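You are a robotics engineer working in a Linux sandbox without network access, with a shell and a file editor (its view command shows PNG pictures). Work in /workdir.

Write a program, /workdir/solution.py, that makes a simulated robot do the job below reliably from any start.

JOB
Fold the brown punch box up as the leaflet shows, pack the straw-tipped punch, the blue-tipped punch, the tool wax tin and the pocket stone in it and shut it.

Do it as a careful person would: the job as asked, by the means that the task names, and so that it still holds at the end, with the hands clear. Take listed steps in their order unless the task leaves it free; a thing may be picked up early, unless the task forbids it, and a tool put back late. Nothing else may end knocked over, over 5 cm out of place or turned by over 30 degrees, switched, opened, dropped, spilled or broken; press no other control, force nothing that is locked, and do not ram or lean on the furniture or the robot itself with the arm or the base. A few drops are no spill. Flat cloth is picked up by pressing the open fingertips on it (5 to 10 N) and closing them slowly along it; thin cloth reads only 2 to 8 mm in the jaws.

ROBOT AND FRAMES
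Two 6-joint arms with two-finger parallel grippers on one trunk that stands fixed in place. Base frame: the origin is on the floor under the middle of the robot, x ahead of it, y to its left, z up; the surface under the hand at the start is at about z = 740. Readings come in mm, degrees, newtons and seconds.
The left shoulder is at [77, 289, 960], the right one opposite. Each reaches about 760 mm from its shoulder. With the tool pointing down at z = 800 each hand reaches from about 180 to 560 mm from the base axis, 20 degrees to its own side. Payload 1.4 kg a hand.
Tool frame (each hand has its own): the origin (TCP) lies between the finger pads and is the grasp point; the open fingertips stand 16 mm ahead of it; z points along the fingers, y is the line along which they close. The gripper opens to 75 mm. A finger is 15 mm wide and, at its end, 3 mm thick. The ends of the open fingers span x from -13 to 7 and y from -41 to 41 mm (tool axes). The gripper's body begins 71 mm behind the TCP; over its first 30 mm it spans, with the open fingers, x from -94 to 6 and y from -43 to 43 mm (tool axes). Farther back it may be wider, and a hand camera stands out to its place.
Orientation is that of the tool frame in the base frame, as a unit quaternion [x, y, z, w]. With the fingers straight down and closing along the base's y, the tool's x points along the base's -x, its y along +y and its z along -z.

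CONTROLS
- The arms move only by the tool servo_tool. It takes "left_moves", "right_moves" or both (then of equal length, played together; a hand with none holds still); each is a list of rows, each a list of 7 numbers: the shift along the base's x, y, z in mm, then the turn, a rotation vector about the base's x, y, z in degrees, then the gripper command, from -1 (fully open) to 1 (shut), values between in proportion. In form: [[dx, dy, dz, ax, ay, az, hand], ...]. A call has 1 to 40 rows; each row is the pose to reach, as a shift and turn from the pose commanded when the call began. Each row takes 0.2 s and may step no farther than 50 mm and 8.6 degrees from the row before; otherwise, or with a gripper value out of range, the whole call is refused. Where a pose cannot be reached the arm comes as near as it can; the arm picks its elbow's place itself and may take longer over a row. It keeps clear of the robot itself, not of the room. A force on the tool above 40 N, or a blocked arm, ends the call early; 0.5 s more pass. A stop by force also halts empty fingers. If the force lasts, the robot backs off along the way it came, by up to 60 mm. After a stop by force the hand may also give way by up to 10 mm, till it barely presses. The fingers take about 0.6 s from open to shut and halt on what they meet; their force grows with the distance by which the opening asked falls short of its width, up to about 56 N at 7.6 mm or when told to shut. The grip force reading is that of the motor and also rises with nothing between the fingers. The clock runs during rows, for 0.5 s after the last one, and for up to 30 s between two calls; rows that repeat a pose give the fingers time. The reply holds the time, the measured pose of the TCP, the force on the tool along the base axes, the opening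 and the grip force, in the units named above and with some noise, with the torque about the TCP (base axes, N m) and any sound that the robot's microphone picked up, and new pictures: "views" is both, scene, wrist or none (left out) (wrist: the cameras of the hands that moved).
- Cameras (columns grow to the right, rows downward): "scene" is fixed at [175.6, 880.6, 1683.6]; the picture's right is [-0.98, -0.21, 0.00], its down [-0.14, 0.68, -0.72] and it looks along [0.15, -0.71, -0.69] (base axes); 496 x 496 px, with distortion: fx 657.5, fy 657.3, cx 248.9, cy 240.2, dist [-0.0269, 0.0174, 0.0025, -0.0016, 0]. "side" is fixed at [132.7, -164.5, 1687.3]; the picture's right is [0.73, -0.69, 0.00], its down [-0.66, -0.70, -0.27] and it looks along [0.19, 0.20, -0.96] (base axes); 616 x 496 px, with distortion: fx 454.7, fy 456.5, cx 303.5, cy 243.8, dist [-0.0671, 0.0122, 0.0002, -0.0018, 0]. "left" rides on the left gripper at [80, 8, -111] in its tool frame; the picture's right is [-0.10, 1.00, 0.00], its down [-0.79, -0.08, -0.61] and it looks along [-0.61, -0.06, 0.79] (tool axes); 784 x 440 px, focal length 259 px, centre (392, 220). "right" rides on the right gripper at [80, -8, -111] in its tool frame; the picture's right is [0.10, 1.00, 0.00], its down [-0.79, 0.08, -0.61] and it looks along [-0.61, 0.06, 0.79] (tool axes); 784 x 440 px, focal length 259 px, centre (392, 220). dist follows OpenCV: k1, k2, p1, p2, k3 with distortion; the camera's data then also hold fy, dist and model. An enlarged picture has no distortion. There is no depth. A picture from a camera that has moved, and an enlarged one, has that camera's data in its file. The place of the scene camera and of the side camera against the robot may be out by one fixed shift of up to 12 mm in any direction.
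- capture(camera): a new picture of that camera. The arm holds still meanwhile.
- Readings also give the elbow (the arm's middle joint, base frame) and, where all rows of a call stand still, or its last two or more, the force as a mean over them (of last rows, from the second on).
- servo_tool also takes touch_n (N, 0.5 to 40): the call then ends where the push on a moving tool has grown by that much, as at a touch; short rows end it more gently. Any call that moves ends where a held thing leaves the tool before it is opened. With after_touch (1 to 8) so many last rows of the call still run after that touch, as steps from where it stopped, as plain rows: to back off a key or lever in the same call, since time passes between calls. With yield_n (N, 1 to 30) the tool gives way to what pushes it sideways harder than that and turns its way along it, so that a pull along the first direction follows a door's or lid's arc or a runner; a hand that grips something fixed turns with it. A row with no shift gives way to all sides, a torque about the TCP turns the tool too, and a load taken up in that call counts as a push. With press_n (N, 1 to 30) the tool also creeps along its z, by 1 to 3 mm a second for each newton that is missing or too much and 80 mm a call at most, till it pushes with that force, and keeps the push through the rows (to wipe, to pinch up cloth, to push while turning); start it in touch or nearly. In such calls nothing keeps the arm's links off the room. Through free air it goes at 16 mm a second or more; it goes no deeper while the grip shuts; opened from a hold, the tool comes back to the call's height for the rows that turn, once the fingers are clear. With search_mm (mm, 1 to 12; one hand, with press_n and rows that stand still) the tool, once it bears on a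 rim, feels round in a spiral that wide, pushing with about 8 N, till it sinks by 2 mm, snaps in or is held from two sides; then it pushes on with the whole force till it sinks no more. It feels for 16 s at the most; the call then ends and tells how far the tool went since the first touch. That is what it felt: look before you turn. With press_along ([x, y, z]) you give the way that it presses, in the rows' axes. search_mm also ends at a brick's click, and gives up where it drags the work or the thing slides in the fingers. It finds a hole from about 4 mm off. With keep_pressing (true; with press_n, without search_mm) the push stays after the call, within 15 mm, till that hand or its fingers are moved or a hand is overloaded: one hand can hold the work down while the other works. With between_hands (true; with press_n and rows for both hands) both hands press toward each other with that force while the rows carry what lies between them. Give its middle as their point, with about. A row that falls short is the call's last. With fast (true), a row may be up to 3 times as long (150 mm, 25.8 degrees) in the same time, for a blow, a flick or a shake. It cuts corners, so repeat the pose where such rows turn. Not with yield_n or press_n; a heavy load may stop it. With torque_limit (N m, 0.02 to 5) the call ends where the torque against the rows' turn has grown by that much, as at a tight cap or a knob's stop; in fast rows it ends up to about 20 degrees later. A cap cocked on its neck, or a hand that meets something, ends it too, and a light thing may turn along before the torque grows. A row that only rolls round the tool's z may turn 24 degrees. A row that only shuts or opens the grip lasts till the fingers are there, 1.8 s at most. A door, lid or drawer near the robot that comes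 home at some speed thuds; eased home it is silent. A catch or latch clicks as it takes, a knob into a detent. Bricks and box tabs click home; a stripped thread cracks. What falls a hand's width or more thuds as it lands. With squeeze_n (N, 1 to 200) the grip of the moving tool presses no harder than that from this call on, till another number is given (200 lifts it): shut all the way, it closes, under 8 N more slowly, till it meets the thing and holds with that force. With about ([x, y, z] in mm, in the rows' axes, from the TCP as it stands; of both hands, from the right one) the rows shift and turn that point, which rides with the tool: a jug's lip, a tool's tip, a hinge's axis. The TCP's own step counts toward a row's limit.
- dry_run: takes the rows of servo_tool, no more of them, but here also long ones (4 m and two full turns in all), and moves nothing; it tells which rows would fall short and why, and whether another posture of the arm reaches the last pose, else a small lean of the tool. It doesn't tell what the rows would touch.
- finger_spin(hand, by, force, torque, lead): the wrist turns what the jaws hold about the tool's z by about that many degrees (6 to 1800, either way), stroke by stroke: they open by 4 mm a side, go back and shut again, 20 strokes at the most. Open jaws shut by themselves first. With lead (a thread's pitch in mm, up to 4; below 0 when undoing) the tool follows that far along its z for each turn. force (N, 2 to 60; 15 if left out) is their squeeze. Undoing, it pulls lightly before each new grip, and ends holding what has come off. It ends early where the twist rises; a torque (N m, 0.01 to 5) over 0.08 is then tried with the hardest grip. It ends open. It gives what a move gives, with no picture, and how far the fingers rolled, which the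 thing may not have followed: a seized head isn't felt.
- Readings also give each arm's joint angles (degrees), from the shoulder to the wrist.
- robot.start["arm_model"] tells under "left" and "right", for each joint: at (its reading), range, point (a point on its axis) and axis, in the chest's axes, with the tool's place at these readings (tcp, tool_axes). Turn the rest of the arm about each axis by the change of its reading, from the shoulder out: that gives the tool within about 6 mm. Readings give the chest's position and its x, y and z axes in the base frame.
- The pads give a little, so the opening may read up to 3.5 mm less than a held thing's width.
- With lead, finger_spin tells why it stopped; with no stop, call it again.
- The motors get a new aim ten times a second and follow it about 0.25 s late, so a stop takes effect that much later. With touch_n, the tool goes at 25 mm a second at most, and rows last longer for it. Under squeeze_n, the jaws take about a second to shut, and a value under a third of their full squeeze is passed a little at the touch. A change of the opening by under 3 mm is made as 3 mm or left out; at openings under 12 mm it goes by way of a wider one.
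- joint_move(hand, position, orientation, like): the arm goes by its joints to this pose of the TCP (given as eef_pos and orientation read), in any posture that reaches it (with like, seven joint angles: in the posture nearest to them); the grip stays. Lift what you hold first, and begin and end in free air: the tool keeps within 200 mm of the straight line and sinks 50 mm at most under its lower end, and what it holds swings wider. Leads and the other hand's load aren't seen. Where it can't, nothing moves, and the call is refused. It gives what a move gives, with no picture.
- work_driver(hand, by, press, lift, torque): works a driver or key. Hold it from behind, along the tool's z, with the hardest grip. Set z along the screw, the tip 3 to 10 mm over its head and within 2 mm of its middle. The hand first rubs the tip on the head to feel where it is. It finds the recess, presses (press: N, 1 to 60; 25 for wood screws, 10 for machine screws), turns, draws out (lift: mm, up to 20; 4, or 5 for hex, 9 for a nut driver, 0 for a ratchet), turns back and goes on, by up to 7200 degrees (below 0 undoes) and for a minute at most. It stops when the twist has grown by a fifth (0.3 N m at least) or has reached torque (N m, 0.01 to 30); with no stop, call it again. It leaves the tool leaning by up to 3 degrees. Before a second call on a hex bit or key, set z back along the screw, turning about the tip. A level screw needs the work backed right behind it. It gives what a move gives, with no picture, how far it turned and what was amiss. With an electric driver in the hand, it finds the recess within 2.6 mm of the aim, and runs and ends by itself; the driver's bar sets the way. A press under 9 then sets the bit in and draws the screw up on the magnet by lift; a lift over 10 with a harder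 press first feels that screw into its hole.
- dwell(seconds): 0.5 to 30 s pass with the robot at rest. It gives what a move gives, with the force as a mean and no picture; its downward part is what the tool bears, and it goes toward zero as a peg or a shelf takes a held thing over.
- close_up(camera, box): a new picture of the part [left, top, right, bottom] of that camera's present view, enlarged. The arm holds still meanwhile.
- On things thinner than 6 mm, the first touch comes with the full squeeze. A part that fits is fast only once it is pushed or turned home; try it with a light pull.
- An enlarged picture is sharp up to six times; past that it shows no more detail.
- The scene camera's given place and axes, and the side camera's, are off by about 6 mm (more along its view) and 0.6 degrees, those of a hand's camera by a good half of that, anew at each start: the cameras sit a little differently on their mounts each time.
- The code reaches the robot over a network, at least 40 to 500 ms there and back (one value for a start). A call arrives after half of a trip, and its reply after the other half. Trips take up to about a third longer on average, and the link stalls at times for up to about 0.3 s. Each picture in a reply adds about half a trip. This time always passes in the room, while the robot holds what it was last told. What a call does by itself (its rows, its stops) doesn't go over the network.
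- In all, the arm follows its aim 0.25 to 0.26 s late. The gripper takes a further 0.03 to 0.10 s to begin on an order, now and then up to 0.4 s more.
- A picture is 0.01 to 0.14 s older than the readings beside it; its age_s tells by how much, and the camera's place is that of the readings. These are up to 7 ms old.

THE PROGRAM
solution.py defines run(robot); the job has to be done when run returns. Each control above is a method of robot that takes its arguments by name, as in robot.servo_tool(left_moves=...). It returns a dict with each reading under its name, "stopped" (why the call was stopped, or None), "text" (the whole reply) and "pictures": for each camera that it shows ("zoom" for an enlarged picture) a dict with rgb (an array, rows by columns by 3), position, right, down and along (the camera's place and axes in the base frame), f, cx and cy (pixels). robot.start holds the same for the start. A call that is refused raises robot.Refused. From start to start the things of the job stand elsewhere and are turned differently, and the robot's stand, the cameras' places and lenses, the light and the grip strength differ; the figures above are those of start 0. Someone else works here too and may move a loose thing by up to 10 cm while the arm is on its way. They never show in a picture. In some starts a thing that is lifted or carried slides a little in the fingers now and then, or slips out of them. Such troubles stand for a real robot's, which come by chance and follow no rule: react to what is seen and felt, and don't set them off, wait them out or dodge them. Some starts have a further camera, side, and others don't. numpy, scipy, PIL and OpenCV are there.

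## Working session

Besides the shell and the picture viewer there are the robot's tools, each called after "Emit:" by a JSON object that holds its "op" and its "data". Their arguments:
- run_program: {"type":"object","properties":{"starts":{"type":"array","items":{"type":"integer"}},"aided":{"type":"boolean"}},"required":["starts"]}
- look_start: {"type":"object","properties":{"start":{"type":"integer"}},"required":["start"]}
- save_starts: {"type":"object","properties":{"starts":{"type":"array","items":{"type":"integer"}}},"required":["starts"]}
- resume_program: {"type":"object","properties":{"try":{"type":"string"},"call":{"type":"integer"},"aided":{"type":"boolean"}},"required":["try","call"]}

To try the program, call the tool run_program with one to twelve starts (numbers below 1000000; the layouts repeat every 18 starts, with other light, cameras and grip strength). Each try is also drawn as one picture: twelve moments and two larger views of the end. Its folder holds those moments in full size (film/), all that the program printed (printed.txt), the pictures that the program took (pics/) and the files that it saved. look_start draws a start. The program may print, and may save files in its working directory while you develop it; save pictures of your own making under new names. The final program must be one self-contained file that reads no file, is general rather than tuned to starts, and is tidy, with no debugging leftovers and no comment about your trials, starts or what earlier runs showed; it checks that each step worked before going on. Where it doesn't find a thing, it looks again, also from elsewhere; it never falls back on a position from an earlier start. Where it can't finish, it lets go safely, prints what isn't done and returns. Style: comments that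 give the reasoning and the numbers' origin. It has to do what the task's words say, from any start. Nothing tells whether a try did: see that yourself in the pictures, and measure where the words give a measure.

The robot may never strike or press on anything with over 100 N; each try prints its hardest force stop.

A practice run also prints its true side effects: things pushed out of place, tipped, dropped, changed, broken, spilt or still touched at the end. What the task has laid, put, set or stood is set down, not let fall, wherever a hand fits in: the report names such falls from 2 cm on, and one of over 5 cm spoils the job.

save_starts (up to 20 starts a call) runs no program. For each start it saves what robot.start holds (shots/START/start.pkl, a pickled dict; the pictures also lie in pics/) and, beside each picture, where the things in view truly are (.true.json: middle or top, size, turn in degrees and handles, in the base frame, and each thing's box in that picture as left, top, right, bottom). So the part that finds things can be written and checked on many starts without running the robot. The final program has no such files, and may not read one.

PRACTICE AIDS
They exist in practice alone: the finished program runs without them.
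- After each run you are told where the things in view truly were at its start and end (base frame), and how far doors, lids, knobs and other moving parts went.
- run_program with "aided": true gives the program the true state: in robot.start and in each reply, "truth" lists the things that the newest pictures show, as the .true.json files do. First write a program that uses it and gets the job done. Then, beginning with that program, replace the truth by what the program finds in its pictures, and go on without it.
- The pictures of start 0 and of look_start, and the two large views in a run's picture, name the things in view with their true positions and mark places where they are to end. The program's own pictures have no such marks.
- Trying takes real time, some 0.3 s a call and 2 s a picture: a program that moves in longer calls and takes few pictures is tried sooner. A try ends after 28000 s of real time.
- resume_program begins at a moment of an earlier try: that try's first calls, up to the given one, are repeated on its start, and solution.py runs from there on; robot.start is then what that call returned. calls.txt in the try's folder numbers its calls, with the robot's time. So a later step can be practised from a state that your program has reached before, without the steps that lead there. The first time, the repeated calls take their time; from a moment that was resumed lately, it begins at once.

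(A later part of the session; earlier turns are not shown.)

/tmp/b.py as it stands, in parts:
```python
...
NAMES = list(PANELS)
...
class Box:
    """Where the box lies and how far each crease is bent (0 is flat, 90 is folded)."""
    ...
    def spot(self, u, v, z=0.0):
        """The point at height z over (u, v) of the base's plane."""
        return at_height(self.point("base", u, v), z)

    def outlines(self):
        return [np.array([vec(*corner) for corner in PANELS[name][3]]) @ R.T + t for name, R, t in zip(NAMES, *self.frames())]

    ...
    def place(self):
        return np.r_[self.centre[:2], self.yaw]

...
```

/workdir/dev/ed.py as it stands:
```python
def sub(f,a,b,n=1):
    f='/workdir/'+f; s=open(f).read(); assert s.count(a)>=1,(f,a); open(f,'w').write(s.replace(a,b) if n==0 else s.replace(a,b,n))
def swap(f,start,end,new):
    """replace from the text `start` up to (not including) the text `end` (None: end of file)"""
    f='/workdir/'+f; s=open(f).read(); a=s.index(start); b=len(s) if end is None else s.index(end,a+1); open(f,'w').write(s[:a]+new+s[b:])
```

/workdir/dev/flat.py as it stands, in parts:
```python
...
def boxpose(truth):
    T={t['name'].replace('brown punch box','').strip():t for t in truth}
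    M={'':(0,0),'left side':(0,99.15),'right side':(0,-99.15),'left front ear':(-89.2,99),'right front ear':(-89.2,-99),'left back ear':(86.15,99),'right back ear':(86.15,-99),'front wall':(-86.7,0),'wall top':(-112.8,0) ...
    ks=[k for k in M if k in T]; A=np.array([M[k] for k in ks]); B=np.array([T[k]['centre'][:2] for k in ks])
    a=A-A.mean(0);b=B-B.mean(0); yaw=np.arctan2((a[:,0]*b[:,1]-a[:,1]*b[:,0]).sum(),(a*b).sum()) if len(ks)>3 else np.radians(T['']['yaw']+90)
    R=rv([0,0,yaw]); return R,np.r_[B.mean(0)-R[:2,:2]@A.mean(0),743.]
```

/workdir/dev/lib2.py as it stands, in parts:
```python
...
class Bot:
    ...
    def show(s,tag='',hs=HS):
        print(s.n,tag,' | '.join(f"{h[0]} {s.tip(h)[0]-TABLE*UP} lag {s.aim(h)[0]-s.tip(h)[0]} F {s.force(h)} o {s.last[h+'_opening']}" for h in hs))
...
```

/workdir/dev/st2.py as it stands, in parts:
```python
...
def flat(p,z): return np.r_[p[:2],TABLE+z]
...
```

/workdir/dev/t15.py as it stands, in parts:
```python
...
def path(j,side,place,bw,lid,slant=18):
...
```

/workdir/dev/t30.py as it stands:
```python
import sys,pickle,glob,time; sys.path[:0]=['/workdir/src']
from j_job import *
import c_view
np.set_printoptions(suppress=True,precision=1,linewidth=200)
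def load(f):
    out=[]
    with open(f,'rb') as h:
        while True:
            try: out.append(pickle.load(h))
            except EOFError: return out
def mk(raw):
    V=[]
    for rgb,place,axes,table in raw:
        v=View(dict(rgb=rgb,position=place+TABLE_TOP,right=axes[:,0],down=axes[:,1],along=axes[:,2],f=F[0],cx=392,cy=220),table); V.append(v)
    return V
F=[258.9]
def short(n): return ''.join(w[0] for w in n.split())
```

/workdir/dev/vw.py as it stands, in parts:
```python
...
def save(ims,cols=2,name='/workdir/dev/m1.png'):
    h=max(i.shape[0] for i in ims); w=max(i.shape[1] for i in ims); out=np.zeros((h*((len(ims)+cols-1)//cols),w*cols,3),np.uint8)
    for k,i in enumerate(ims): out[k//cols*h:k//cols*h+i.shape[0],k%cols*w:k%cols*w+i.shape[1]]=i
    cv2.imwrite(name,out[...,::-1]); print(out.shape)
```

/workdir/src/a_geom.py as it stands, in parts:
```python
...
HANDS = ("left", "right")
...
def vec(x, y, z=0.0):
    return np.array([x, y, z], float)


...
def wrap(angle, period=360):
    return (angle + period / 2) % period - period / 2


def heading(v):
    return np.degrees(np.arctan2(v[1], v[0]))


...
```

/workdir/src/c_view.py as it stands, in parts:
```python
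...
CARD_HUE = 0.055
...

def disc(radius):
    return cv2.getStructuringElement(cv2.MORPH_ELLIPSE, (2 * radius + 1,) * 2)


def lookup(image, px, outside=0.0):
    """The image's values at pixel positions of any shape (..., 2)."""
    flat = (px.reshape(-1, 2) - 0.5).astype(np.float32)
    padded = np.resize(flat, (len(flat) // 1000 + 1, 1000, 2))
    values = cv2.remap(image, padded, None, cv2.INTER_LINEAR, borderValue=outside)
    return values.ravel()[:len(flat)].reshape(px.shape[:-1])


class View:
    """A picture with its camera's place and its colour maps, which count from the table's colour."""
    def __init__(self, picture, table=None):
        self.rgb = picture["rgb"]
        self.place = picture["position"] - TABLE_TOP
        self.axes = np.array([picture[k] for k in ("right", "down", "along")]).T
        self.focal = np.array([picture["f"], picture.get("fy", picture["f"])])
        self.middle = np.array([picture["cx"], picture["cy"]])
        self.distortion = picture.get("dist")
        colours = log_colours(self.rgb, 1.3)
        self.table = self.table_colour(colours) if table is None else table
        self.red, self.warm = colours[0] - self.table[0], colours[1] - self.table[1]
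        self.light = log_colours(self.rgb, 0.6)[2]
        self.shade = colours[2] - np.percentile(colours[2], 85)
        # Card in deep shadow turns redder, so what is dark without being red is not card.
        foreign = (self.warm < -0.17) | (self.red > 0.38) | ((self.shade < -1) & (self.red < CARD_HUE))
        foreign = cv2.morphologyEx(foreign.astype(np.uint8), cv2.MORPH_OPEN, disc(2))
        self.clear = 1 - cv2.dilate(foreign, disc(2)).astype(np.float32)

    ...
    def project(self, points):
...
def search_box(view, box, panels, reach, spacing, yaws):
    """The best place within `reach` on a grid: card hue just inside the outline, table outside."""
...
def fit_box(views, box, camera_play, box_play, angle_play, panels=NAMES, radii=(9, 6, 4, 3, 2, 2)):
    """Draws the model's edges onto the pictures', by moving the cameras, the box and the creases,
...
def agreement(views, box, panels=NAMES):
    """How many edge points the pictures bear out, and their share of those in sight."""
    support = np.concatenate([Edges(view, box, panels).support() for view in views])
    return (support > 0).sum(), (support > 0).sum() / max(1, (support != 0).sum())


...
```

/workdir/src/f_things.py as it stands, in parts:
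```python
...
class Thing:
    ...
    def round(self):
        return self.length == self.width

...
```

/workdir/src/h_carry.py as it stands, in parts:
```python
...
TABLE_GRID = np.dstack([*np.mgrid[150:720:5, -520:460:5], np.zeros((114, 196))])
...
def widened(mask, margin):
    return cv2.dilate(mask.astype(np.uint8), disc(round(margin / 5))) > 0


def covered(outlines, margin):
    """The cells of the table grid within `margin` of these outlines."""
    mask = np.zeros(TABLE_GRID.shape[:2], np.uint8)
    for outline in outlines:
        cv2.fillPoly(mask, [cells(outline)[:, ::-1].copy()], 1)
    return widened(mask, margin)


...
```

View /tmp/show.png

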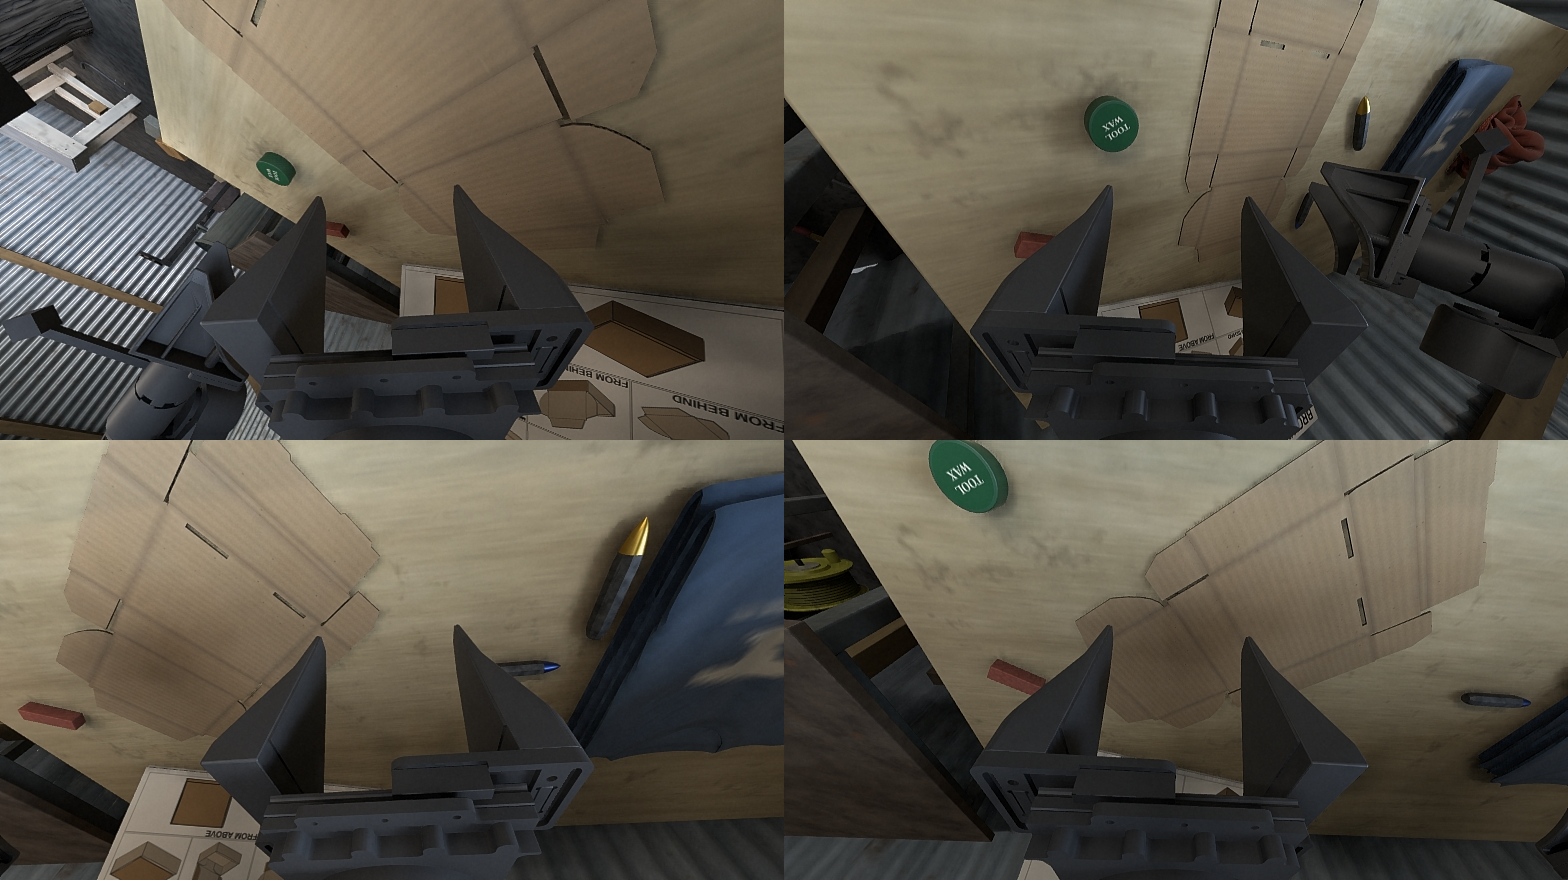

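Emit:
{"op": "save_starts", "data": {"starts": [56]}}

```text
shots/56: start.pkl, pics/000_scene.true.json, pics/000_right.true.json, pics/000_left.true.json, pics/000_side.true.json
```

```bash
cd /workdir/dev; cat > t36.py <<'E'
from t30 import *
from PIL import Image
s=int(sys.argv[1]); S=pickle.load(open(f'/workdir/shots/{s}/start.pkl','rb')); ims=[]
for name,p in S['pictures'].items():
    v=View(p); o=f'{name} table {np.round(v.table,3)}'
    for yaws in (np.arange(-90,90,6),np.arange(90,270,6)):
        v=View(p)
        box = search_box(v, Box(vec(400, 0)), NAMES, 200, 10, yaws)
        box = search_box(v, box, NAMES, 12, 4, np.arange(-6, 7, 2))
        box = fit_box([v], box, (5, 2), (20, 8), {})[0]
        c,sh=agreement([v], box); o+=f' | {box.place} {c} {sh:.2f}'
    print(o)
    g=np.clip(v.red/0.055*80+80,0,255).astype(np.uint8); im=np.hstack([v.rgb,np.dstack([g]*3)]); im=np.pad(im,((0,0),(0,1568-im.shape[1]),(0,0))); ims.append(im)
Image.fromarray(np.vstack(ims)).resize((1176,int(sum(i.shape[0] for i in ims)*.75))).save('/tmp/show.png')
E
python3 t36.py 56
```

```text
scene table [0.1 0.3] | [409.  -55.   -4.2] 209 0.73 | [404.5 -54.2 175.5] 150 0.70
right table [0.  0.2] | [404.7 -70.2  -5.4] 181 0.67 | [400.7 -69.7 174.6] 148 0.69
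left table [0.1 0.2] | [411.1 -81.2  -3.1] 212 0.79 | [407.1 -81.  176.9] 177 0.77
side table [0.  0.2] | [314.9 -75.8   1.1] 54 0.45 | [404.8 -77.7 176.2] 78 0.73
```

View /tmp/show.png

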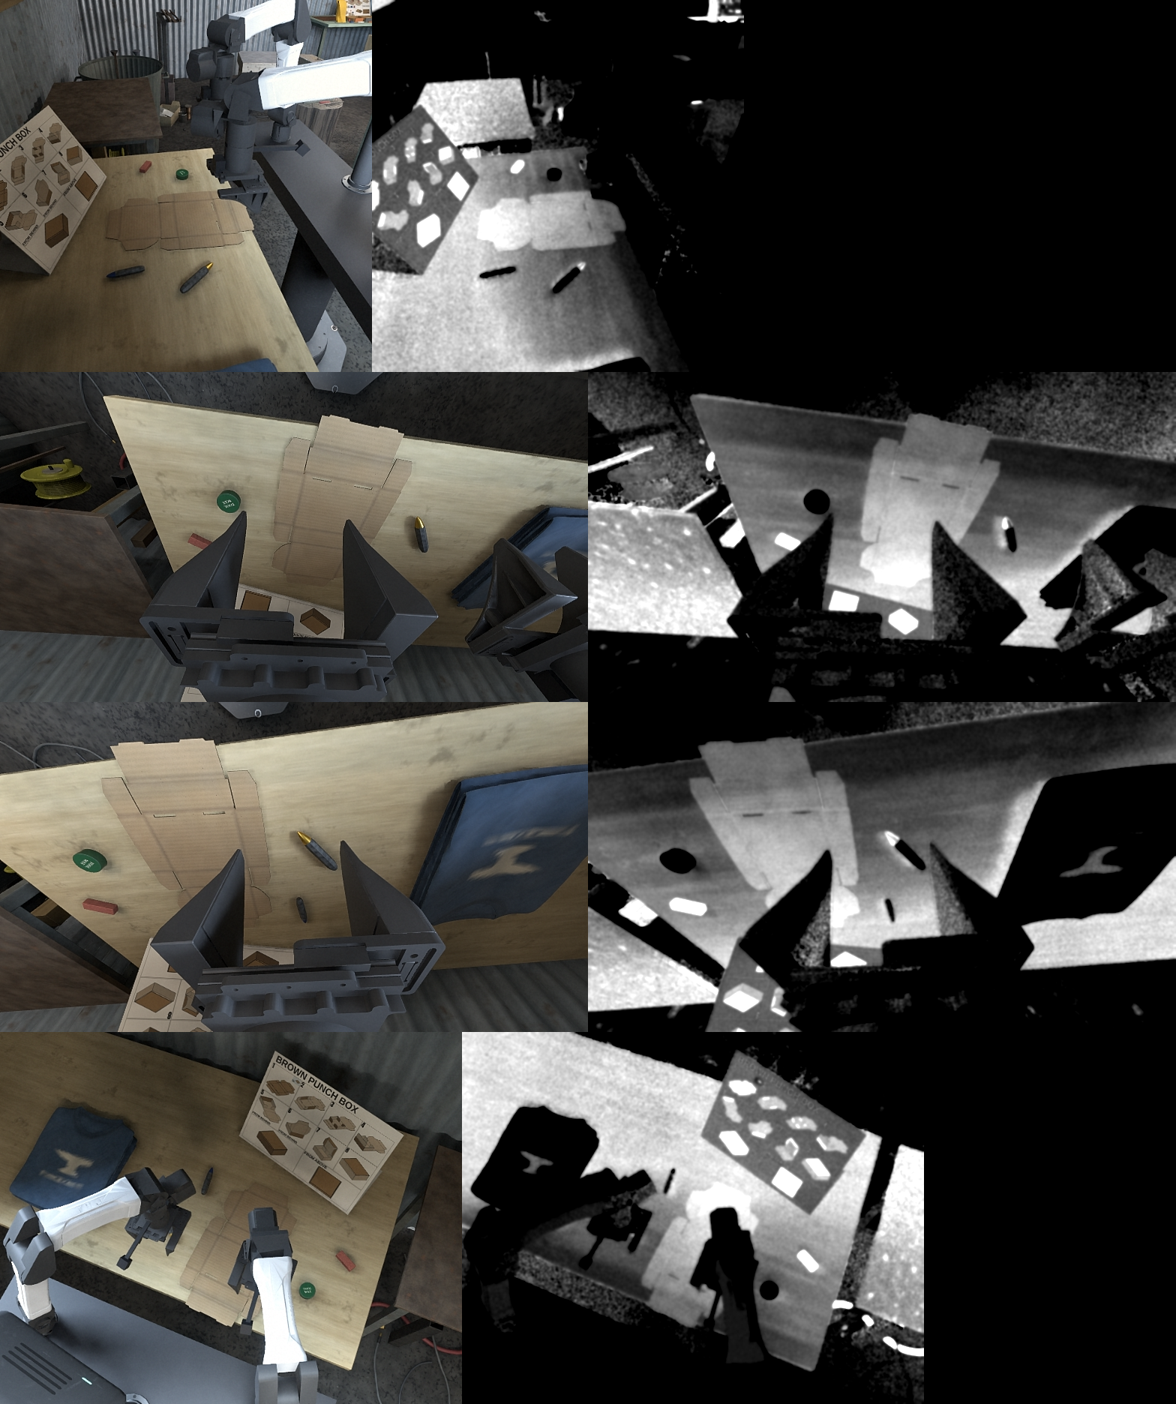

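Emit:
{"op": "save_starts", "data": {"starts": [1000,1001,1002,1003,1004,1005,1006,1007,1008,1009,1010,1011,1012,1013,1014,1015,1016,1017,1018,1019]}}

```text
shots/1000: start.pkl, pics/000_scene.true.json, pics/000_right.true.json, pics/000_left.true.json, pics/000_side.true.json
shots/1001: start.pkl, pics/000_scene.true.json, pics/000_right.true.json, pics/000_left.true.json, pics/000_side.true.json
shots/1002: start.pkl, pics/000_scene.true.json, pics/000_right.true.json, pics/000_left.true.json, pics/000_side.true.json
shots/1003: start.pkl, pics/000_scene.true.json, pics/000_right.true.json, pics/000_left.true.json, pics/000_side.true.json
shots/1004: start.pkl, pics/000_scene.true.json, pics/000_right.true.json, pics/000_left.true.json, pics/000_side.true.json
shots/1005: start.pkl, pics/000_scene.true.json, pics/000_right.true.json, pics/000_left.true.json, pics/000_side.true.json
shots/1006: start.pkl, pics/000_scene.true.json, pics/000_right.true.json, pics/000_left.true.json, pics/000_side.true.json
shots/1007: start.pkl, pics/000_scene.true.json, pics/000_right.true.json, pics/000_left.true.json, pics/000_side.true.json
shots/1008: start.pkl, pics/000_scene.true.json, pics/000_right.true.json, pics/000_left.true.json, pics/000_side.true.json
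shots/1009: start.pkl, pics/000_scene.true.json, pics/000_right.true.json, pics/000_left.true.json, pics/000_side.true.json
shots/1010: start.pkl, pics/000_scene.true.json, pics/000_right.true.json, pics/000_left.true.json, pics/000_side.true.json
shots/1011: start.pkl, pics/000_scene.true.json, pics/000_right.true.json, pics/000_left.true.json, pics/000_side.true.json
shots/1012: start.pkl, pics/000_scene.true.json, pics/000_right.true.json, pics/000_left.true.json, pics/000_side.true.json
shots/1013: start.pkl, pics/000_scene.true.json, pics/000_right.true.json, pics/000_left.true.json, pics/000_side.true.json
shots/1014: start.pkl, pics/000_scene.true.json, pics/000_right.true.json, pics/000_left.true.json, pics/000_side.true.json
shots/1015: start.pkl, pics/000_scene.true.json, pics/000_right.true.json, pics/000_left.true.json, pics/000_side.true.json
shots/1016: start.pkl, pics/000_scene.true.json, pics/000_right.true.json, pics/000_left.true.json, pics/000_side.true.json
shots/1017: start.pkl, pics/000_scene.true.json, pics/000_right.true.json, pics/000_left.true.json, pics/000_side.true.json
shots/1018: start.pkl, pics/000_scene.true.json, pics/000_right.true.json, pics/000_left.true.json, pics/000_side.true.json
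shots/1019: start.pkl, pics/000_scene.true.json, pics/000_right.true.json, pics/000_left.true.json, pics/000_side.true.json
```

Emit:
{"op": "save_starts", "data": {"starts": [1020,1021,1022,1023,1024,1025,1026,1027,1028,1029,1030,1031,1032,1033,1034,1035,1036,1037,1038,1039]}}

```text
shots/1020: start.pkl, pics/000_scene.true.json, pics/000_right.true.json, pics/000_left.true.json, pics/000_side.true.json
shots/1021: start.pkl, pics/000_scene.true.json, pics/000_right.true.json, pics/000_left.true.json, pics/000_side.true.json
shots/1022: start.pkl, pics/000_scene.true.json, pics/000_right.true.json, pics/000_left.true.json, pics/000_side.true.json
shots/1023: start.pkl, pics/000_scene.true.json, pics/000_right.true.json, pics/000_left.true.json, pics/000_side.true.json
shots/1024: start.pkl, pics/000_scene.true.json, pics/000_right.true.json, pics/000_left.true.json, pics/000_side.true.json
shots/1025: start.pkl, pics/000_scene.true.json, pics/000_right.true.json, pics/000_left.true.json, pics/000_side.true.json
shots/1026: start.pkl, pics/000_scene.true.json, pics/000_right.true.json, pics/000_left.true.json, pics/000_side.true.json
shots/1027: start.pkl, pics/000_scene.true.json, pics/000_right.true.json, pics/000_left.true.json, pics/000_side.true.json
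shots/1028: start.pkl, pics/000_scene.true.json, pics/000_right.true.json, pics/000_left.true.json, pics/000_side.true.json
shots/1029: start.pkl, pics/000_scene.true.json, pics/000_right.true.json, pics/000_left.true.json, pics/000_side.true.json
shots/1030: start.pkl, pics/000_scene.true.json, pics/000_right.true.json, pics/000_left.true.json, pics/000_side.true.json
shots/1031: start.pkl, pics/000_scene.true.json, pics/000_right.true.json, pics/000_left.true.json, pics/000_side.true.json
shots/1032: start.pkl, pics/000_scene.true.json, pics/000_right.true.json, pics/000_left.true.json, pics/000_side.true.json
shots/1033: start.pkl, pics/000_scene.true.json, pics/000_right.true.json, pics/000_left.true.json, pics/000_side.true.json
shots/1034: start.pkl, pics/000_scene.true.json, pics/000_right.true.json, pics/000_left.true.json, pics/000_side.true.json
shots/1035: start.pkl, pics/000_scene.true.json, pics/000_right.true.json, pics/000_left.true.json, pics/000_side.true.json
shots/1036: start.pkl, pics/000_scene.true.json, pics/000_right.true.json, pics/000_left.true.json, pics/000_side.true.json
shots/1037: start.pkl, pics/000_scene.true.json, pics/000_right.true.json, pics/000_left.true.json, pics/000_side.true.json
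shots/1038: start.pkl, pics/000_scene.true.json, pics/000_right.true.json, pics/000_left.true.json, pics/000_side.true.json
shots/1039: start.pkl, pics/000_scene.true.json, pics/000_right.true.json, pics/000_left.true.json, pics/000_side.true.json
```

```bash
cd /workdir; ls shots | tr '\n' ' '; cat dev/t1.py | head -30; grep -n -A8 'def boxpose' dev/flat.py
```

```text
0 1 10 1000 1001 1002 1003 1004 1005 1006 1007 1008 1009 1010 1011 1012 1013 1014 1015 1016 1017 1018 1019 1020 1021 1022 1023 1024 1025 1026 1027 1028 1029 1030 1031 1032 1033 1034 1035 1036 1037 1038 1039 11 12 13 14 15 16 17 2 3 4 5 56 6 7 8 9 import sys; sys.path[:0]=['/workdir/src','/workdir/dev']
from c_view import *
import pickle,glob,json,time,copy
from PIL import Image
from mont import mont
np.set_printoptions(suppress=True,linewidth=220,precision=1)
def truth(s):
    T=[]
    for f in glob.glob(f'/workdir/shots/{s}/pics/*.true.json'):
        j=json.load(open(f)); T+=j if isinstance(j,list) else j.get('things',j.get('truth'))
    return list({t['name']:t for t in T if 'centre' in t}.values())
def draw(v,box,panels=NAMES,z=1):
    im=v.rgb.copy(); im[v.clear<.5]=im[v.clear<.5]*[.7,.7,1.3]; im=cv2.resize(im,None,fx=z,fy=z,interpolation=cv2.INTER_CUBIC); e=Edges(v,box,panels)
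    for p,s,b in zip(e.px,e.support(),e.band): cv2.circle(im,(int(p[0]*z),int(p[1]*z)),1,((0,255,255) if b else (0,255,0)) if s>0 else (255,0,0) if s<0 else (0,0,255),-1)
    return Image.fromarray(im)
if __name__=='__main__':
  import flat
  ims=[]
  for s in range(0,18,int(sys.argv[1])):
    S=pickle.load(open(f'shots/{s}/start.pkl','rb')); R,t=flat.boxpose(truth(s)); yaw=heading(R[:,0]); o=f'{s:2d} '
    for cam,p in S['pictures'].items():
        t0=time.time(); v=View(p); b=search_box(v,Box(vec(400,0)),NAMES,200,10,np.arange(0,360,6)); b=search_box(v,b,NAMES,12,4,np.arange(-6,7,2))
        b,I=fit_box(v,b,NAMES,(8,3) if cam in HANDS else (1,.2),(20,8),{}); n,sh=agreement(v,b)
        o+=f'| {cam} {(b.centre-t)[:2]} {wrap(b.yaw-yaw):.1f} n{n} {sh:.2f} '
        if s in(0,9): ims.append(draw(v,b))
    print(o,round(time.time()-t0,1))
  mont(ims[:4],'dev/m1.png',2)
65:def boxpose(truth):
66-    T={t['name'].replace('brown punch box','').strip():t for t in truth}
67-    M={'':(0,0),'left side':(0,99.15),'right side':(0,-99.15),'left front ear':(-89.2,99),'right front ear':(-89.2,-99),'left back ear':(86.15,99),'right back ear':(86.15,-99),'front wall':(-86.7,0),'wall top':(-112.8,0),'inner wall':(-138.1,0),'back wall':(86.8,0),'lid':(168.4,0),'lid flap':(245.3,0),'left lid wing':(171.2,88.6),'right lid wing':(171.2,-88.6)}
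68-    ks=[k for k in M if k in T]; A=np.array([M[k] for k in ks]); B=np.array([T[k]['centre'][:2] for k in ks])
69-    a=A-A.mean(0);b=B-B.mean(0); yaw=np.arctan2((a[:,0]*b[:,1]-a[:,1]*b[:,0]).sum(),(a*b).sum()) if len(ks)>3 else np.radians(T['']['yaw']+90)
70-    R=rv([0,0,yaw]); return R,np.r_[B.mean(0)-R[:2,:2]@A.mean(0),743.]
```

```bash
cd /workdir; cat > dev/t37.py <<'E'
from t30 import *
import json,os
sys.path.append('/workdir/dev')
import flat
def truth(s):
    T=[]
    for f in glob.glob(f'/workdir/shots/{s}/pics/*.true.json'):
        j=json.load(open(f)); T+=j if isinstance(j,list) else j.get('things',j.get('truth'))
    return list({t['name']:t for t in T if 'centre' in t}.values())
STARTS=sorted(map(int,os.listdir('/workdir/shots')))
def tbox(s):
    R,t=flat.boxpose(truth(s)); return Box(t,heading(R[:,0]))
if __name__=='__main__':
  out={}
  for s in STARTS:
    S=pickle.load(open(f'/workdir/shots/{s}/start.pkl','rb')); box=tbox(s)
    near=covered(box.outlines(),10); inner=~widened(~covered(box.outlines(),0),15)
    area=(TABLE_GRID[...,0]>285)&(TABLE_GRID[...,0]<590)&(abs(TABLE_GRID[...,1])<300)
    things=covered([np.array(t['centre'])+np.array([(60,60,0),(-60,60,0),(-60,-60,0),(60,-60,0)]) for t in truth(s) if 'box' not in t['name']],10)
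    for cam,p in S['pictures'].items():
        v=View(p); fit_box([v],box,(15,4),(0,0),{},radii=(14,9,6,4,3,2))
        def smp(m):
            px=v.project(TABLE_GRID[m]); ok=lookup(cv2.erode(v.clear,disc(3)),px)>.9; a=np.array([lookup(i,px) for i in (v.red,v.warm,v.shade)]).T
            return a[ok&(a[:,2]>-1.3)]
        out[s,cam]=(smp(area&~near&~things),smp(inner&area),v.table,agreement([v],box))
  pickle.dump(out,open('/tmp/col.pkl','wb'))
E
cd dev; python3 t37.py; cat > t38.py <<'E'
from t30 import *
np.set_printoptions(precision=3)
D=pickle.load(open('/tmp/col.pkl','rb')); rows=[]
for (s,cam),(T,C,tab,ag) in D.items():
    if len(T)<200 or len(C)<200 or cam not in HANDS: continue
    k=np.polyfit(T[:,1],T[:,0],1)[0]; d=np.median(C,0)-np.median(T,0)
    def sep(k): 
        t,c=T[:,0]-k*T[:,1],C[:,0]-k*C[:,1]; return (np.median(c)-np.median(t))/(np.ptp(np.percentile(t,[5,95]))+np.ptp(np.percentile(c,[5,95])))*2
    rows.append([s,k,T[:,1].std(),T[:,0].std(),d[0],d[1],ag[1],*[sep(k) for k in (0,.1,.2,.3,.4,.5)]])
R=np.array(rows); print(len(R)); print('   s  k sdwarm sdred dred dwarm share sep0 .1 .2 .3 .4 .5')
for q in (0,5,25,50,75,95,100): print(q,np.percentile(R[:,1:],q,axis=0))
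print(R[np.argsort(R[:,7])[:14]])
E
python3 t38.py
```

```text
118
   s  k sdwarm sdred dred dwarm share sep0 .1 .2 .3 .4 .5
0 [0.23  0.013 0.005 0.036 0.022 0.033 0.589 0.617 0.649 0.676 0.627 0.308]
5 [0.315 0.016 0.007 0.042 0.038 0.146 0.751 0.814 0.875 0.878 0.814 0.632]
25 [0.362 0.023 0.009 0.049 0.051 0.925 1.393 1.515 1.685 1.897 1.737 1.131]
50 [0.396 0.027 0.011 0.054 0.062 0.944 1.791 2.004 2.201 2.336 2.152 1.374]
75 [0.438 0.034 0.014 0.061 0.081 0.955 2.178 2.35  2.676 2.959 2.426 1.711]
95 [0.556 0.04  0.023 0.072 0.107 0.968 2.824 3.098 3.314 3.518 3.059 2.21 ]
100 [0.714 0.068 0.031 0.076 0.112 0.982 3.133 3.392 3.96  4.103 3.535 2.312]
[[1020.       0.574    0.034    0.021    0.043    0.049    0.137    0.589    0.617    0.649    0.676    0.646    0.549]
 [1004.       0.605    0.036    0.025    0.043    0.038    0.08     0.601    0.626    0.656    0.676    0.651    0.562]
 [  56.       0.447    0.068    0.031    0.065    0.087    0.673    0.684    0.757    0.876    1.114    1.656    1.377]
 [1030.       0.425    0.04     0.018    0.036    0.022    0.958    0.686    0.818    1.013    1.293    1.506    1.317]
 [1013.       0.543    0.041    0.023    0.06     0.107    0.146    0.727    0.722    0.716    0.7      0.655    0.308]
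 [1030.       0.414    0.038    0.016    0.037    0.022    0.962    0.746    0.897    1.139    1.536    1.943    1.631]
 [1001.       0.303    0.053    0.019    0.053    0.075    0.141    0.751    0.779    0.812    0.839    0.807    0.676]
 [  56.       0.452    0.056    0.026    0.058    0.067    0.787    0.775    0.865    1.006    1.25     1.799    1.725]
 [  12.       0.61     0.031    0.02     0.051    0.075    0.167    0.798    0.796    0.779    0.739    0.627    0.426]
 [  14.       0.57     0.036    0.022    0.05     0.056    0.1      0.807    0.839    0.873    0.879    0.822    0.642]
 [   5.       0.714    0.034    0.025    0.069    0.095    0.207    0.91     0.903    0.899    0.877    0.815    0.686]
 [1009.       0.585    0.04     0.025    0.064    0.081    0.086    0.938    0.954    0.967    0.977    0.924    0.782]
 [1022.       0.554    0.038    0.023    0.06     0.068    0.033    0.989    0.988    0.972    0.89     0.772    0.577]
 [  15.       0.389    0.031    0.012    0.037    0.03     0.966    1.079    1.249    1.489    1.756    1.822    1.322]]
```

```bash
cd /workdir; cp src/c_view.py /tmp/c_view_old.py; cat > dev/t39.py <<'E'
from t30 import *
from PIL import Image
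def drift(v,sig=16,k=1.15):
    red,warm,shade=(c[::4,::4] for c in (v.red,v.warm,v.shade))
    px=np.dstack(np.meshgrid(np.arange(red.shape[1]),np.arange(red.shape[0])))*4
    ray=np.dstack([(px-v.middle)/v.focal,np.ones(red.shape)])@v.axes.T
    x=v.place[0]-v.place[2]*ray[...,0]/np.minimum(ray[...,2],-1e-3)
    wood=(x<600)&(ray[...,2]<0)&(warm>-.15)&(warm<.4)&(abs(red-.44*warm-.015)<.045)&(shade>-1.3)
    wood=cv2.erode(wood.astype(np.float32),disc(1))
    sm=lambda a: cv2.GaussianBlur(a,(0,0),sig/4)+.02*cv2.GaussianBlur(a,(0,0),sig)
    L=sm((wood*(warm-k*red)/(1-k*.44)).astype(np.float32))/(sm(wood)+1e-4)
    return cv2.resize(L,v.red.shape[::-1]),cv2.resize(wood,v.red.shape[::-1])
if __name__=='__main__':
    import json
    S=pickle.load(open('/workdir/shots/56/start.pkl','rb')); rows=[]
    for n in ('000_left','112_left','208_left','209_right','160_left'):
        d='/workdir/runs/103_start56/pics/'; p=json.load(open(d+n+'.json')); p={k:np.array(x) for k,x in p.items()}; p['rgb']=np.array(Image.open(d+n+'.png').convert('RGB'))
        v=View(p,View(S['pictures'][n[4:]]).table); L,w=drift(v)
        g=lambda a: np.dstack([np.clip(a/0.055*80+80,0,255).astype(np.uint8)]*3)
        rgb=v.rgb.copy(); rgb[w<.5]=rgb[w<.5]*[.6,.6,1]
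        rows.append(np.hstack([rgb,g(v.red),g(v.red-.44*.85*L)]))
    Image.fromarray(np.vstack(rows)).resize((1568,1466)).save('/tmp/show.png')
E
cd dev; python3 t39.py
```

```text
(no output)
```

View /tmp/show.png

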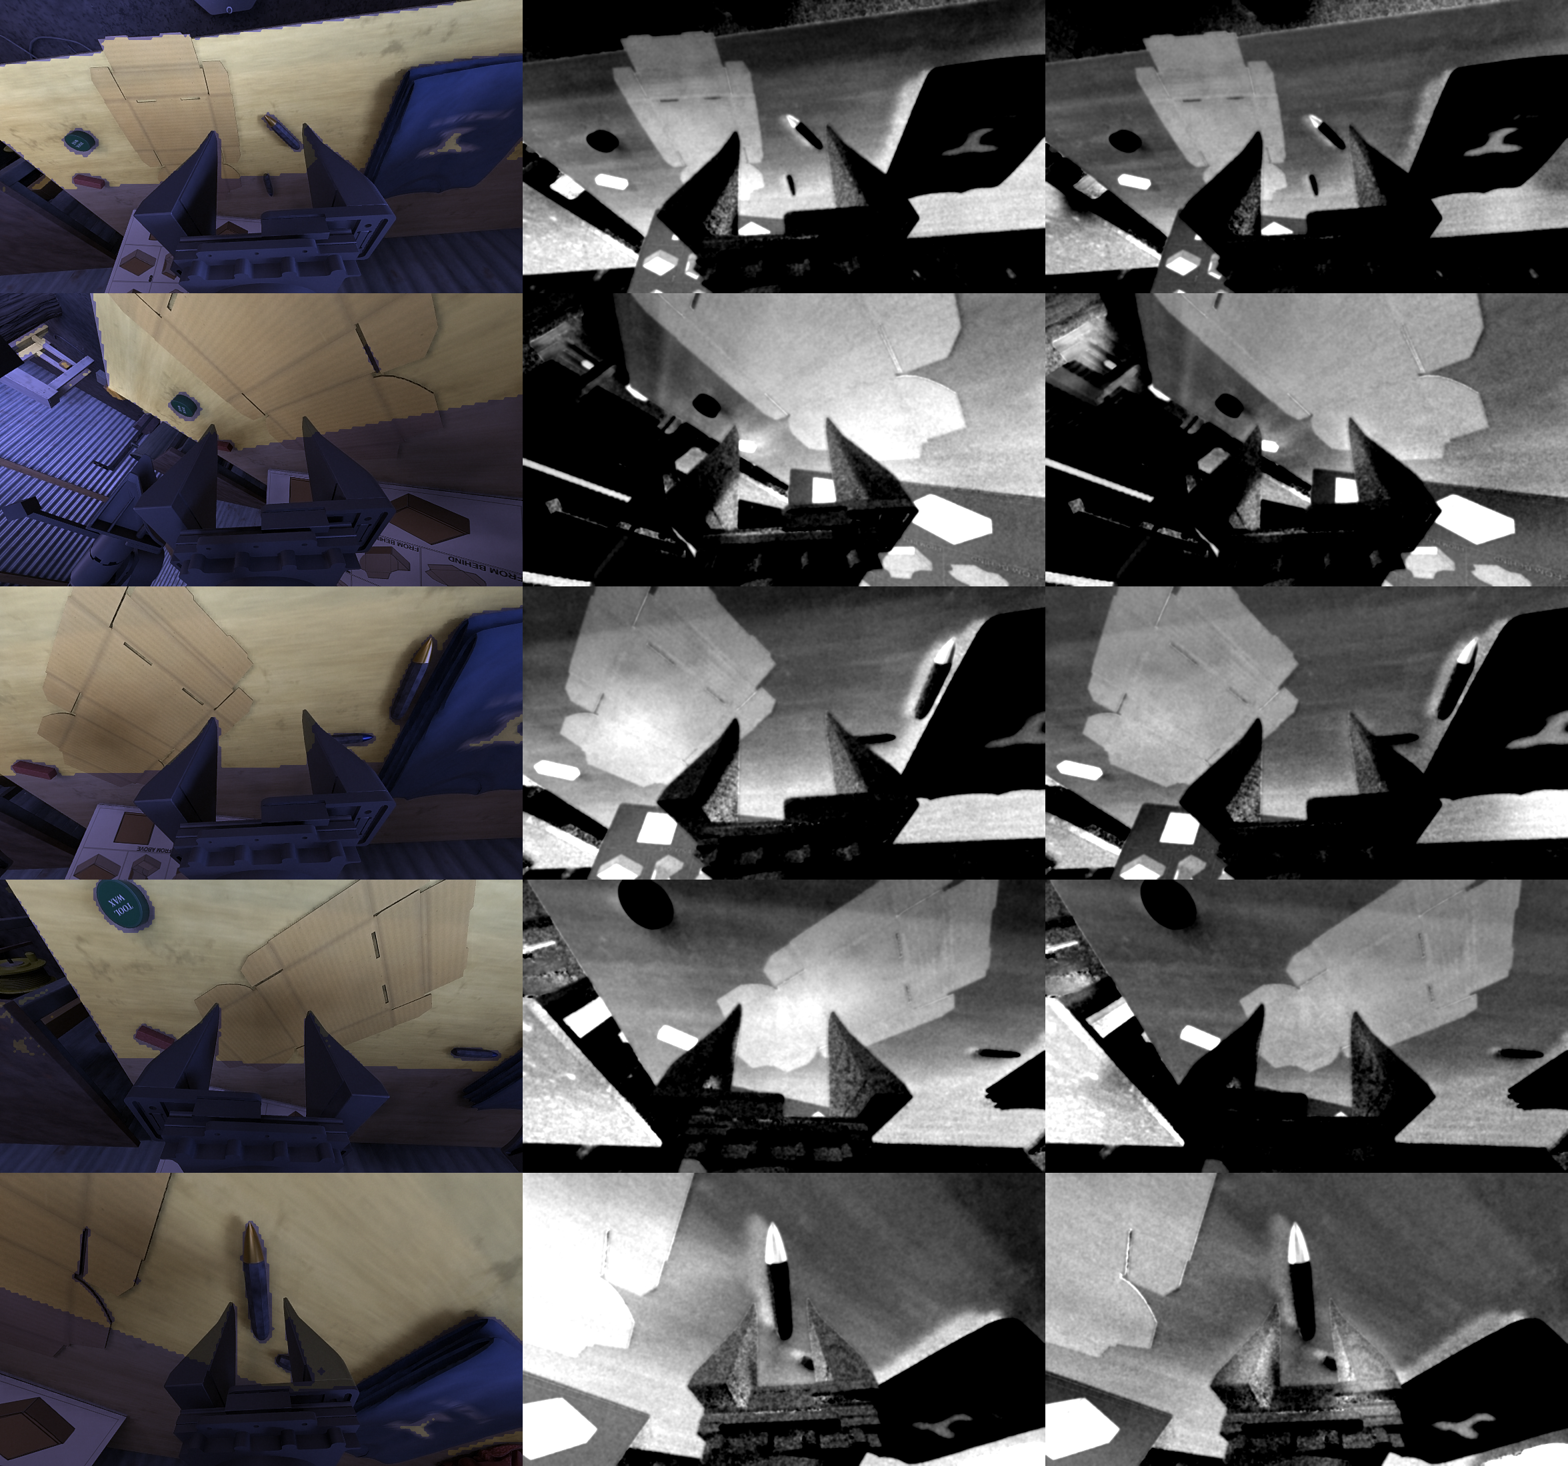

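```bash
cd /workdir; python3 - <<'E'
import sys; sys.path[:0]=['dev']
from ed import *
sub('src/c_view.py','''def disc(radius):''','''def evenly_lit(red, warm):
    """Lamp and daylight mix unevenly, and light that is warmer by 1 is also redder by 0.44. Card
    and table agree in warm - 1.15 red, so what that has near a pixel is the light's doing."""
    def smooth(image):
        small = cv2.resize(image, None, fx=0.25, fy=0.25, interpolation=cv2.INTER_AREA)
        return cv2.GaussianBlur(small, (0, 0), SIG) + 0.02 * cv2.GaussianBlur(small, (0, 0), 16)

    drift = (warm - 1.15 * red) / (1 - 1.15 * 0.44)
    wood = (drift > -0.2) & (drift < 0.4) & (abs(red - 0.44 * warm - 0.015) < 0.045)
    wood = cv2.erode(wood.astype(np.float32), disc(3))
    drift = GAIN * cv2.resize(smooth(drift * wood) / (smooth(wood) + 1e-3), red.shape[::-1])
    return red - 0.44 * drift, warm - drift


SIG, GAIN = 3, 0.85
def disc(radius):''')
sub('src/c_view.py','self.red, self.warm = colours[0] - self.table[0], colours[1] - self.table[1]','self.red, self.warm = evenly_lit(colours[0] - float(self.table[0]), colours[1] - float(self.table[1]))')
E
cat > dev/t39.py <<'E'
from t30 import *
from PIL import Image
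import json
S=pickle.load(open('/workdir/shots/56/start.pkl','rb')); rows=[]
for n in ('000_left','112_left','208_left','209_right','160_left'):
    d='/workdir/runs/103_start56/pics/'; p=json.load(open(d+n+'.json')); p={k:np.array(x) for k,x in p.items()}; p['rgb']=np.array(Image.open(d+n+'.png').convert('RGB'))
    row=[]
    for c_view.GAIN in (0,.85,1.2):
        v=View(p,View(S['pictures'][n[4:]]).table)
        g=np.dstack([np.clip(v.red/0.055*80+80,0,255).astype(np.uint8)]*3); g[v.clear<.5]=(0,0,90); row.append(g)
    rows.append(np.hstack(row))
Image.fromarray(np.vstack(rows)).resize((1368,1280)).save('/tmp/show.png')
E
cd dev; python3 t39.py
```

```text
(no output)
```

View /tmp/show.png

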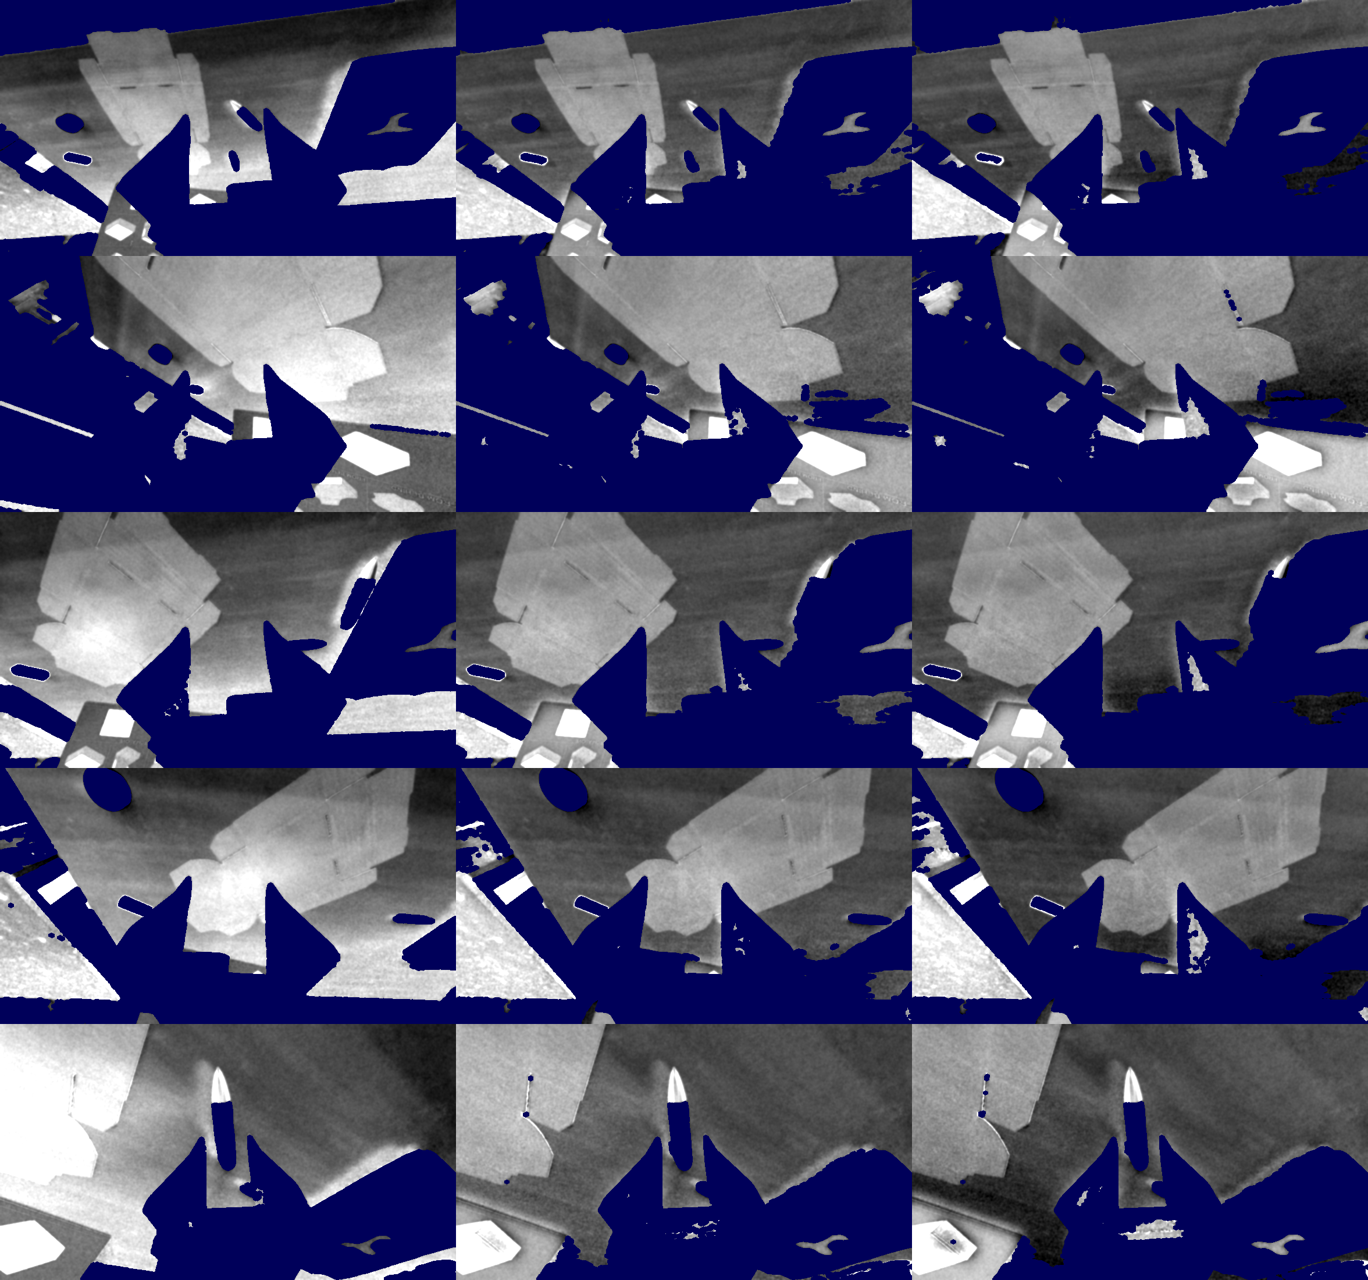

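```bash
cd /workdir; python3 - <<'E'
import sys; sys.path[:0]=['dev']
from ed import *
sub('src/c_view.py','''        self.red, self.warm = evenly_lit(colours[0] - float(self.table[0]), colours[1] - float(self.table[1]))
''','''        red, warm = colours[0] - self.table[0], colours[1] - self.table[1]
        self.red, self.warm = evenly_lit(red, warm)
''')
sub('src/c_view.py','''foreign = (self.warm < -0.17) | (self.red > 0.38) | ((self.shade < -1) & (self.red < CARD_HUE))''','''foreign = (np.minimum(warm, self.warm) < -0.17) | (red > 0.38) | ((self.shade < -1) & (red < CARD_HUE))''')
sub('src/c_view.py','(drift > -0.2)','(drift > -0.15)')
E
cat > dev/t40.py <<'E'
from t37 import *
c_view.GAIN=float(sys.argv[1]); out=[]
for s in STARTS:
    S=pickle.load(open(f'/workdir/shots/{s}/start.pkl','rb')); tb=tbox(s); TT={t['name']:t for t in truth(s)}
    for name,p in S['pictures'].items():
        v=View(p)
        box = search_box(v, Box(vec(400, 0)), NAMES, 200, 10, np.arange(0, 360, 6)); r=[]
        for guess in (box,Box(box.spot(0,0),box.yaw+180),Box(box.spot(104,0),box.yaw+180)):
            v=View(p); b = search_box(v, guess, NAMES, 12, 4, np.arange(-6, 7, 2))
            b = fit_box([v], b, (5, 2), (20, 8), {})[0]
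            d=wrap(b.place-tb.place); r.append((abs(d[:2]).max()<45 and abs(d[2])<12,*agreement([v], b),abs(d[2])>160))
        out.append((s,name,r))
pickle.dump(out,open(f'/tmp/find{sys.argv[1]}.pkl','wb'))
E
cd dev; time (python3 t40.py 0 & python3 t40.py 0.85; wait); cat > t41.py <<'E'
import pickle,numpy as np
for g in ('0','0.85'):
    O=pickle.load(open(f'/tmp/find{g}.pkl','rb'))
    print('gain',g,'first right',{c:sum(r[0][0] for s,n,r in O if n==c) for c in ('left','right','scene','side')},len(O)//4)
    for c in ('left','right','scene','side'): print('  ',c,'share of right',np.percentile([x[2] for s,n,r in O if n==c for x in r if x[0]],[0,5,25,50]).round(2),'count',np.percentile([x[1] for s,n,r in O if n==c for x in r if x[0]],[0,5,50]),'wrong share',np.percentile([x[2] for s,n,r in O if n==c for x in r if not x[0] and x[1]>60],[50,95,100]).round(2))
    for s,n,r in O:
        b=max(r,key=lambda x:x[1])
        if not b[0] or not r[0][0]: print('    ',s,n,[(int(a),int(c),round(float(sh),2),int(f)) for a,c,sh,f in r])
E
python3 t41.py
```

```text
Still running in the background as job /tmp/bash_jobs.1000/72f6ac5bf64d (pid 13870).
```

```bash
cat /tmp/bash_jobs.1000/72f6ac5bf64d/stdout /tmp/bash_jobs.1000/72f6ac5bf64d/stderr
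```

```text
gain 0 first right {'left': np.int64(58), 'right': np.int64(55), 'scene': np.int64(58), 'side': np.int64(58)} 59
   left share of right [0.53 0.86 0.93 0.95] count [157.  213.8 257. ] wrong share [0.45 0.77 0.84]
   right share of right [0.67 0.87 0.92 0.94] count [181. 204. 266.] wrong share [0.45 0.77 0.91]
   scene share of right [0.73 0.9  0.93 0.94] count [152.  217.1 290. ] wrong share [0.54 0.71 0.77]
   side share of right [0.49 0.92 0.93 0.95] count [103.  139.8 242. ] wrong share [0.52 0.69 0.73]
     12 right [(0, 204, 0.91, 0), (0, 100, 0.65, 1), (0, 67, 0.32, 1)]
     56 scene [(0, 150, 0.7, 1), (1, 209, 0.73, 0), (0, 87, 0.4, 0)]
     56 right [(0, 148, 0.69, 1), (1, 181, 0.67, 0), (0, 75, 0.38, 0)]
     56 left [(0, 177, 0.77, 1), (1, 212, 0.79, 0), (0, 73, 0.37, 0)]
     56 side [(0, 78, 0.73, 1), (1, 103, 0.49, 0), (0, 54, 0.45, 0)]
     1002 right [(0, 250, 0.84, 0), (0, 171, 0.65, 1), (0, 103, 0.36, 1)]
     1020 right [(0, 202, 0.9, 0), (0, 103, 0.66, 1), (0, 67, 0.33, 1)]
gain 0.85 first right {'left': np.int64(58), 'right': np.int64(56), 'scene': np.int64(59), 'side': np.int64(59)} 59
   left share of right [0.54 0.87 0.93 0.95] count [159.  213.9 257. ] wrong share [0.45 0.77 0.84]
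   right share of right [0.79 0.88 0.93 0.95] count [197. 221. 266.] wrong share [0.44 0.78 0.9 ]
   scene share of right [0.86 0.9  0.93 0.94] count [151.  220.7 287. ] wrong share [0.54 0.71 0.77]
   side share of right [0.92 0.92 0.93 0.95] count [109.  144.7 242. ] wrong share [0.52 0.69 0.74]
     12 right [(0, 200, 0.9, 0), (0, 65, 0.42, 1), (0, 64, 0.31, 1)]
     1002 right [(0, 250, 0.84, 0), (0, 172, 0.65, 1), (0, 104, 0.37, 1)]
     1020 right [(0, 198, 0.89, 0), (0, 102, 0.65, 1), (0, 67, 0.33, 1)]
     1030 left [(0, 88, 0.32, 1), (0, 69, 0.26, 0), (1, 250, 0.96, 0)]

real	17m33.039s
user	32m18.125s
sys	1m42.431s
```

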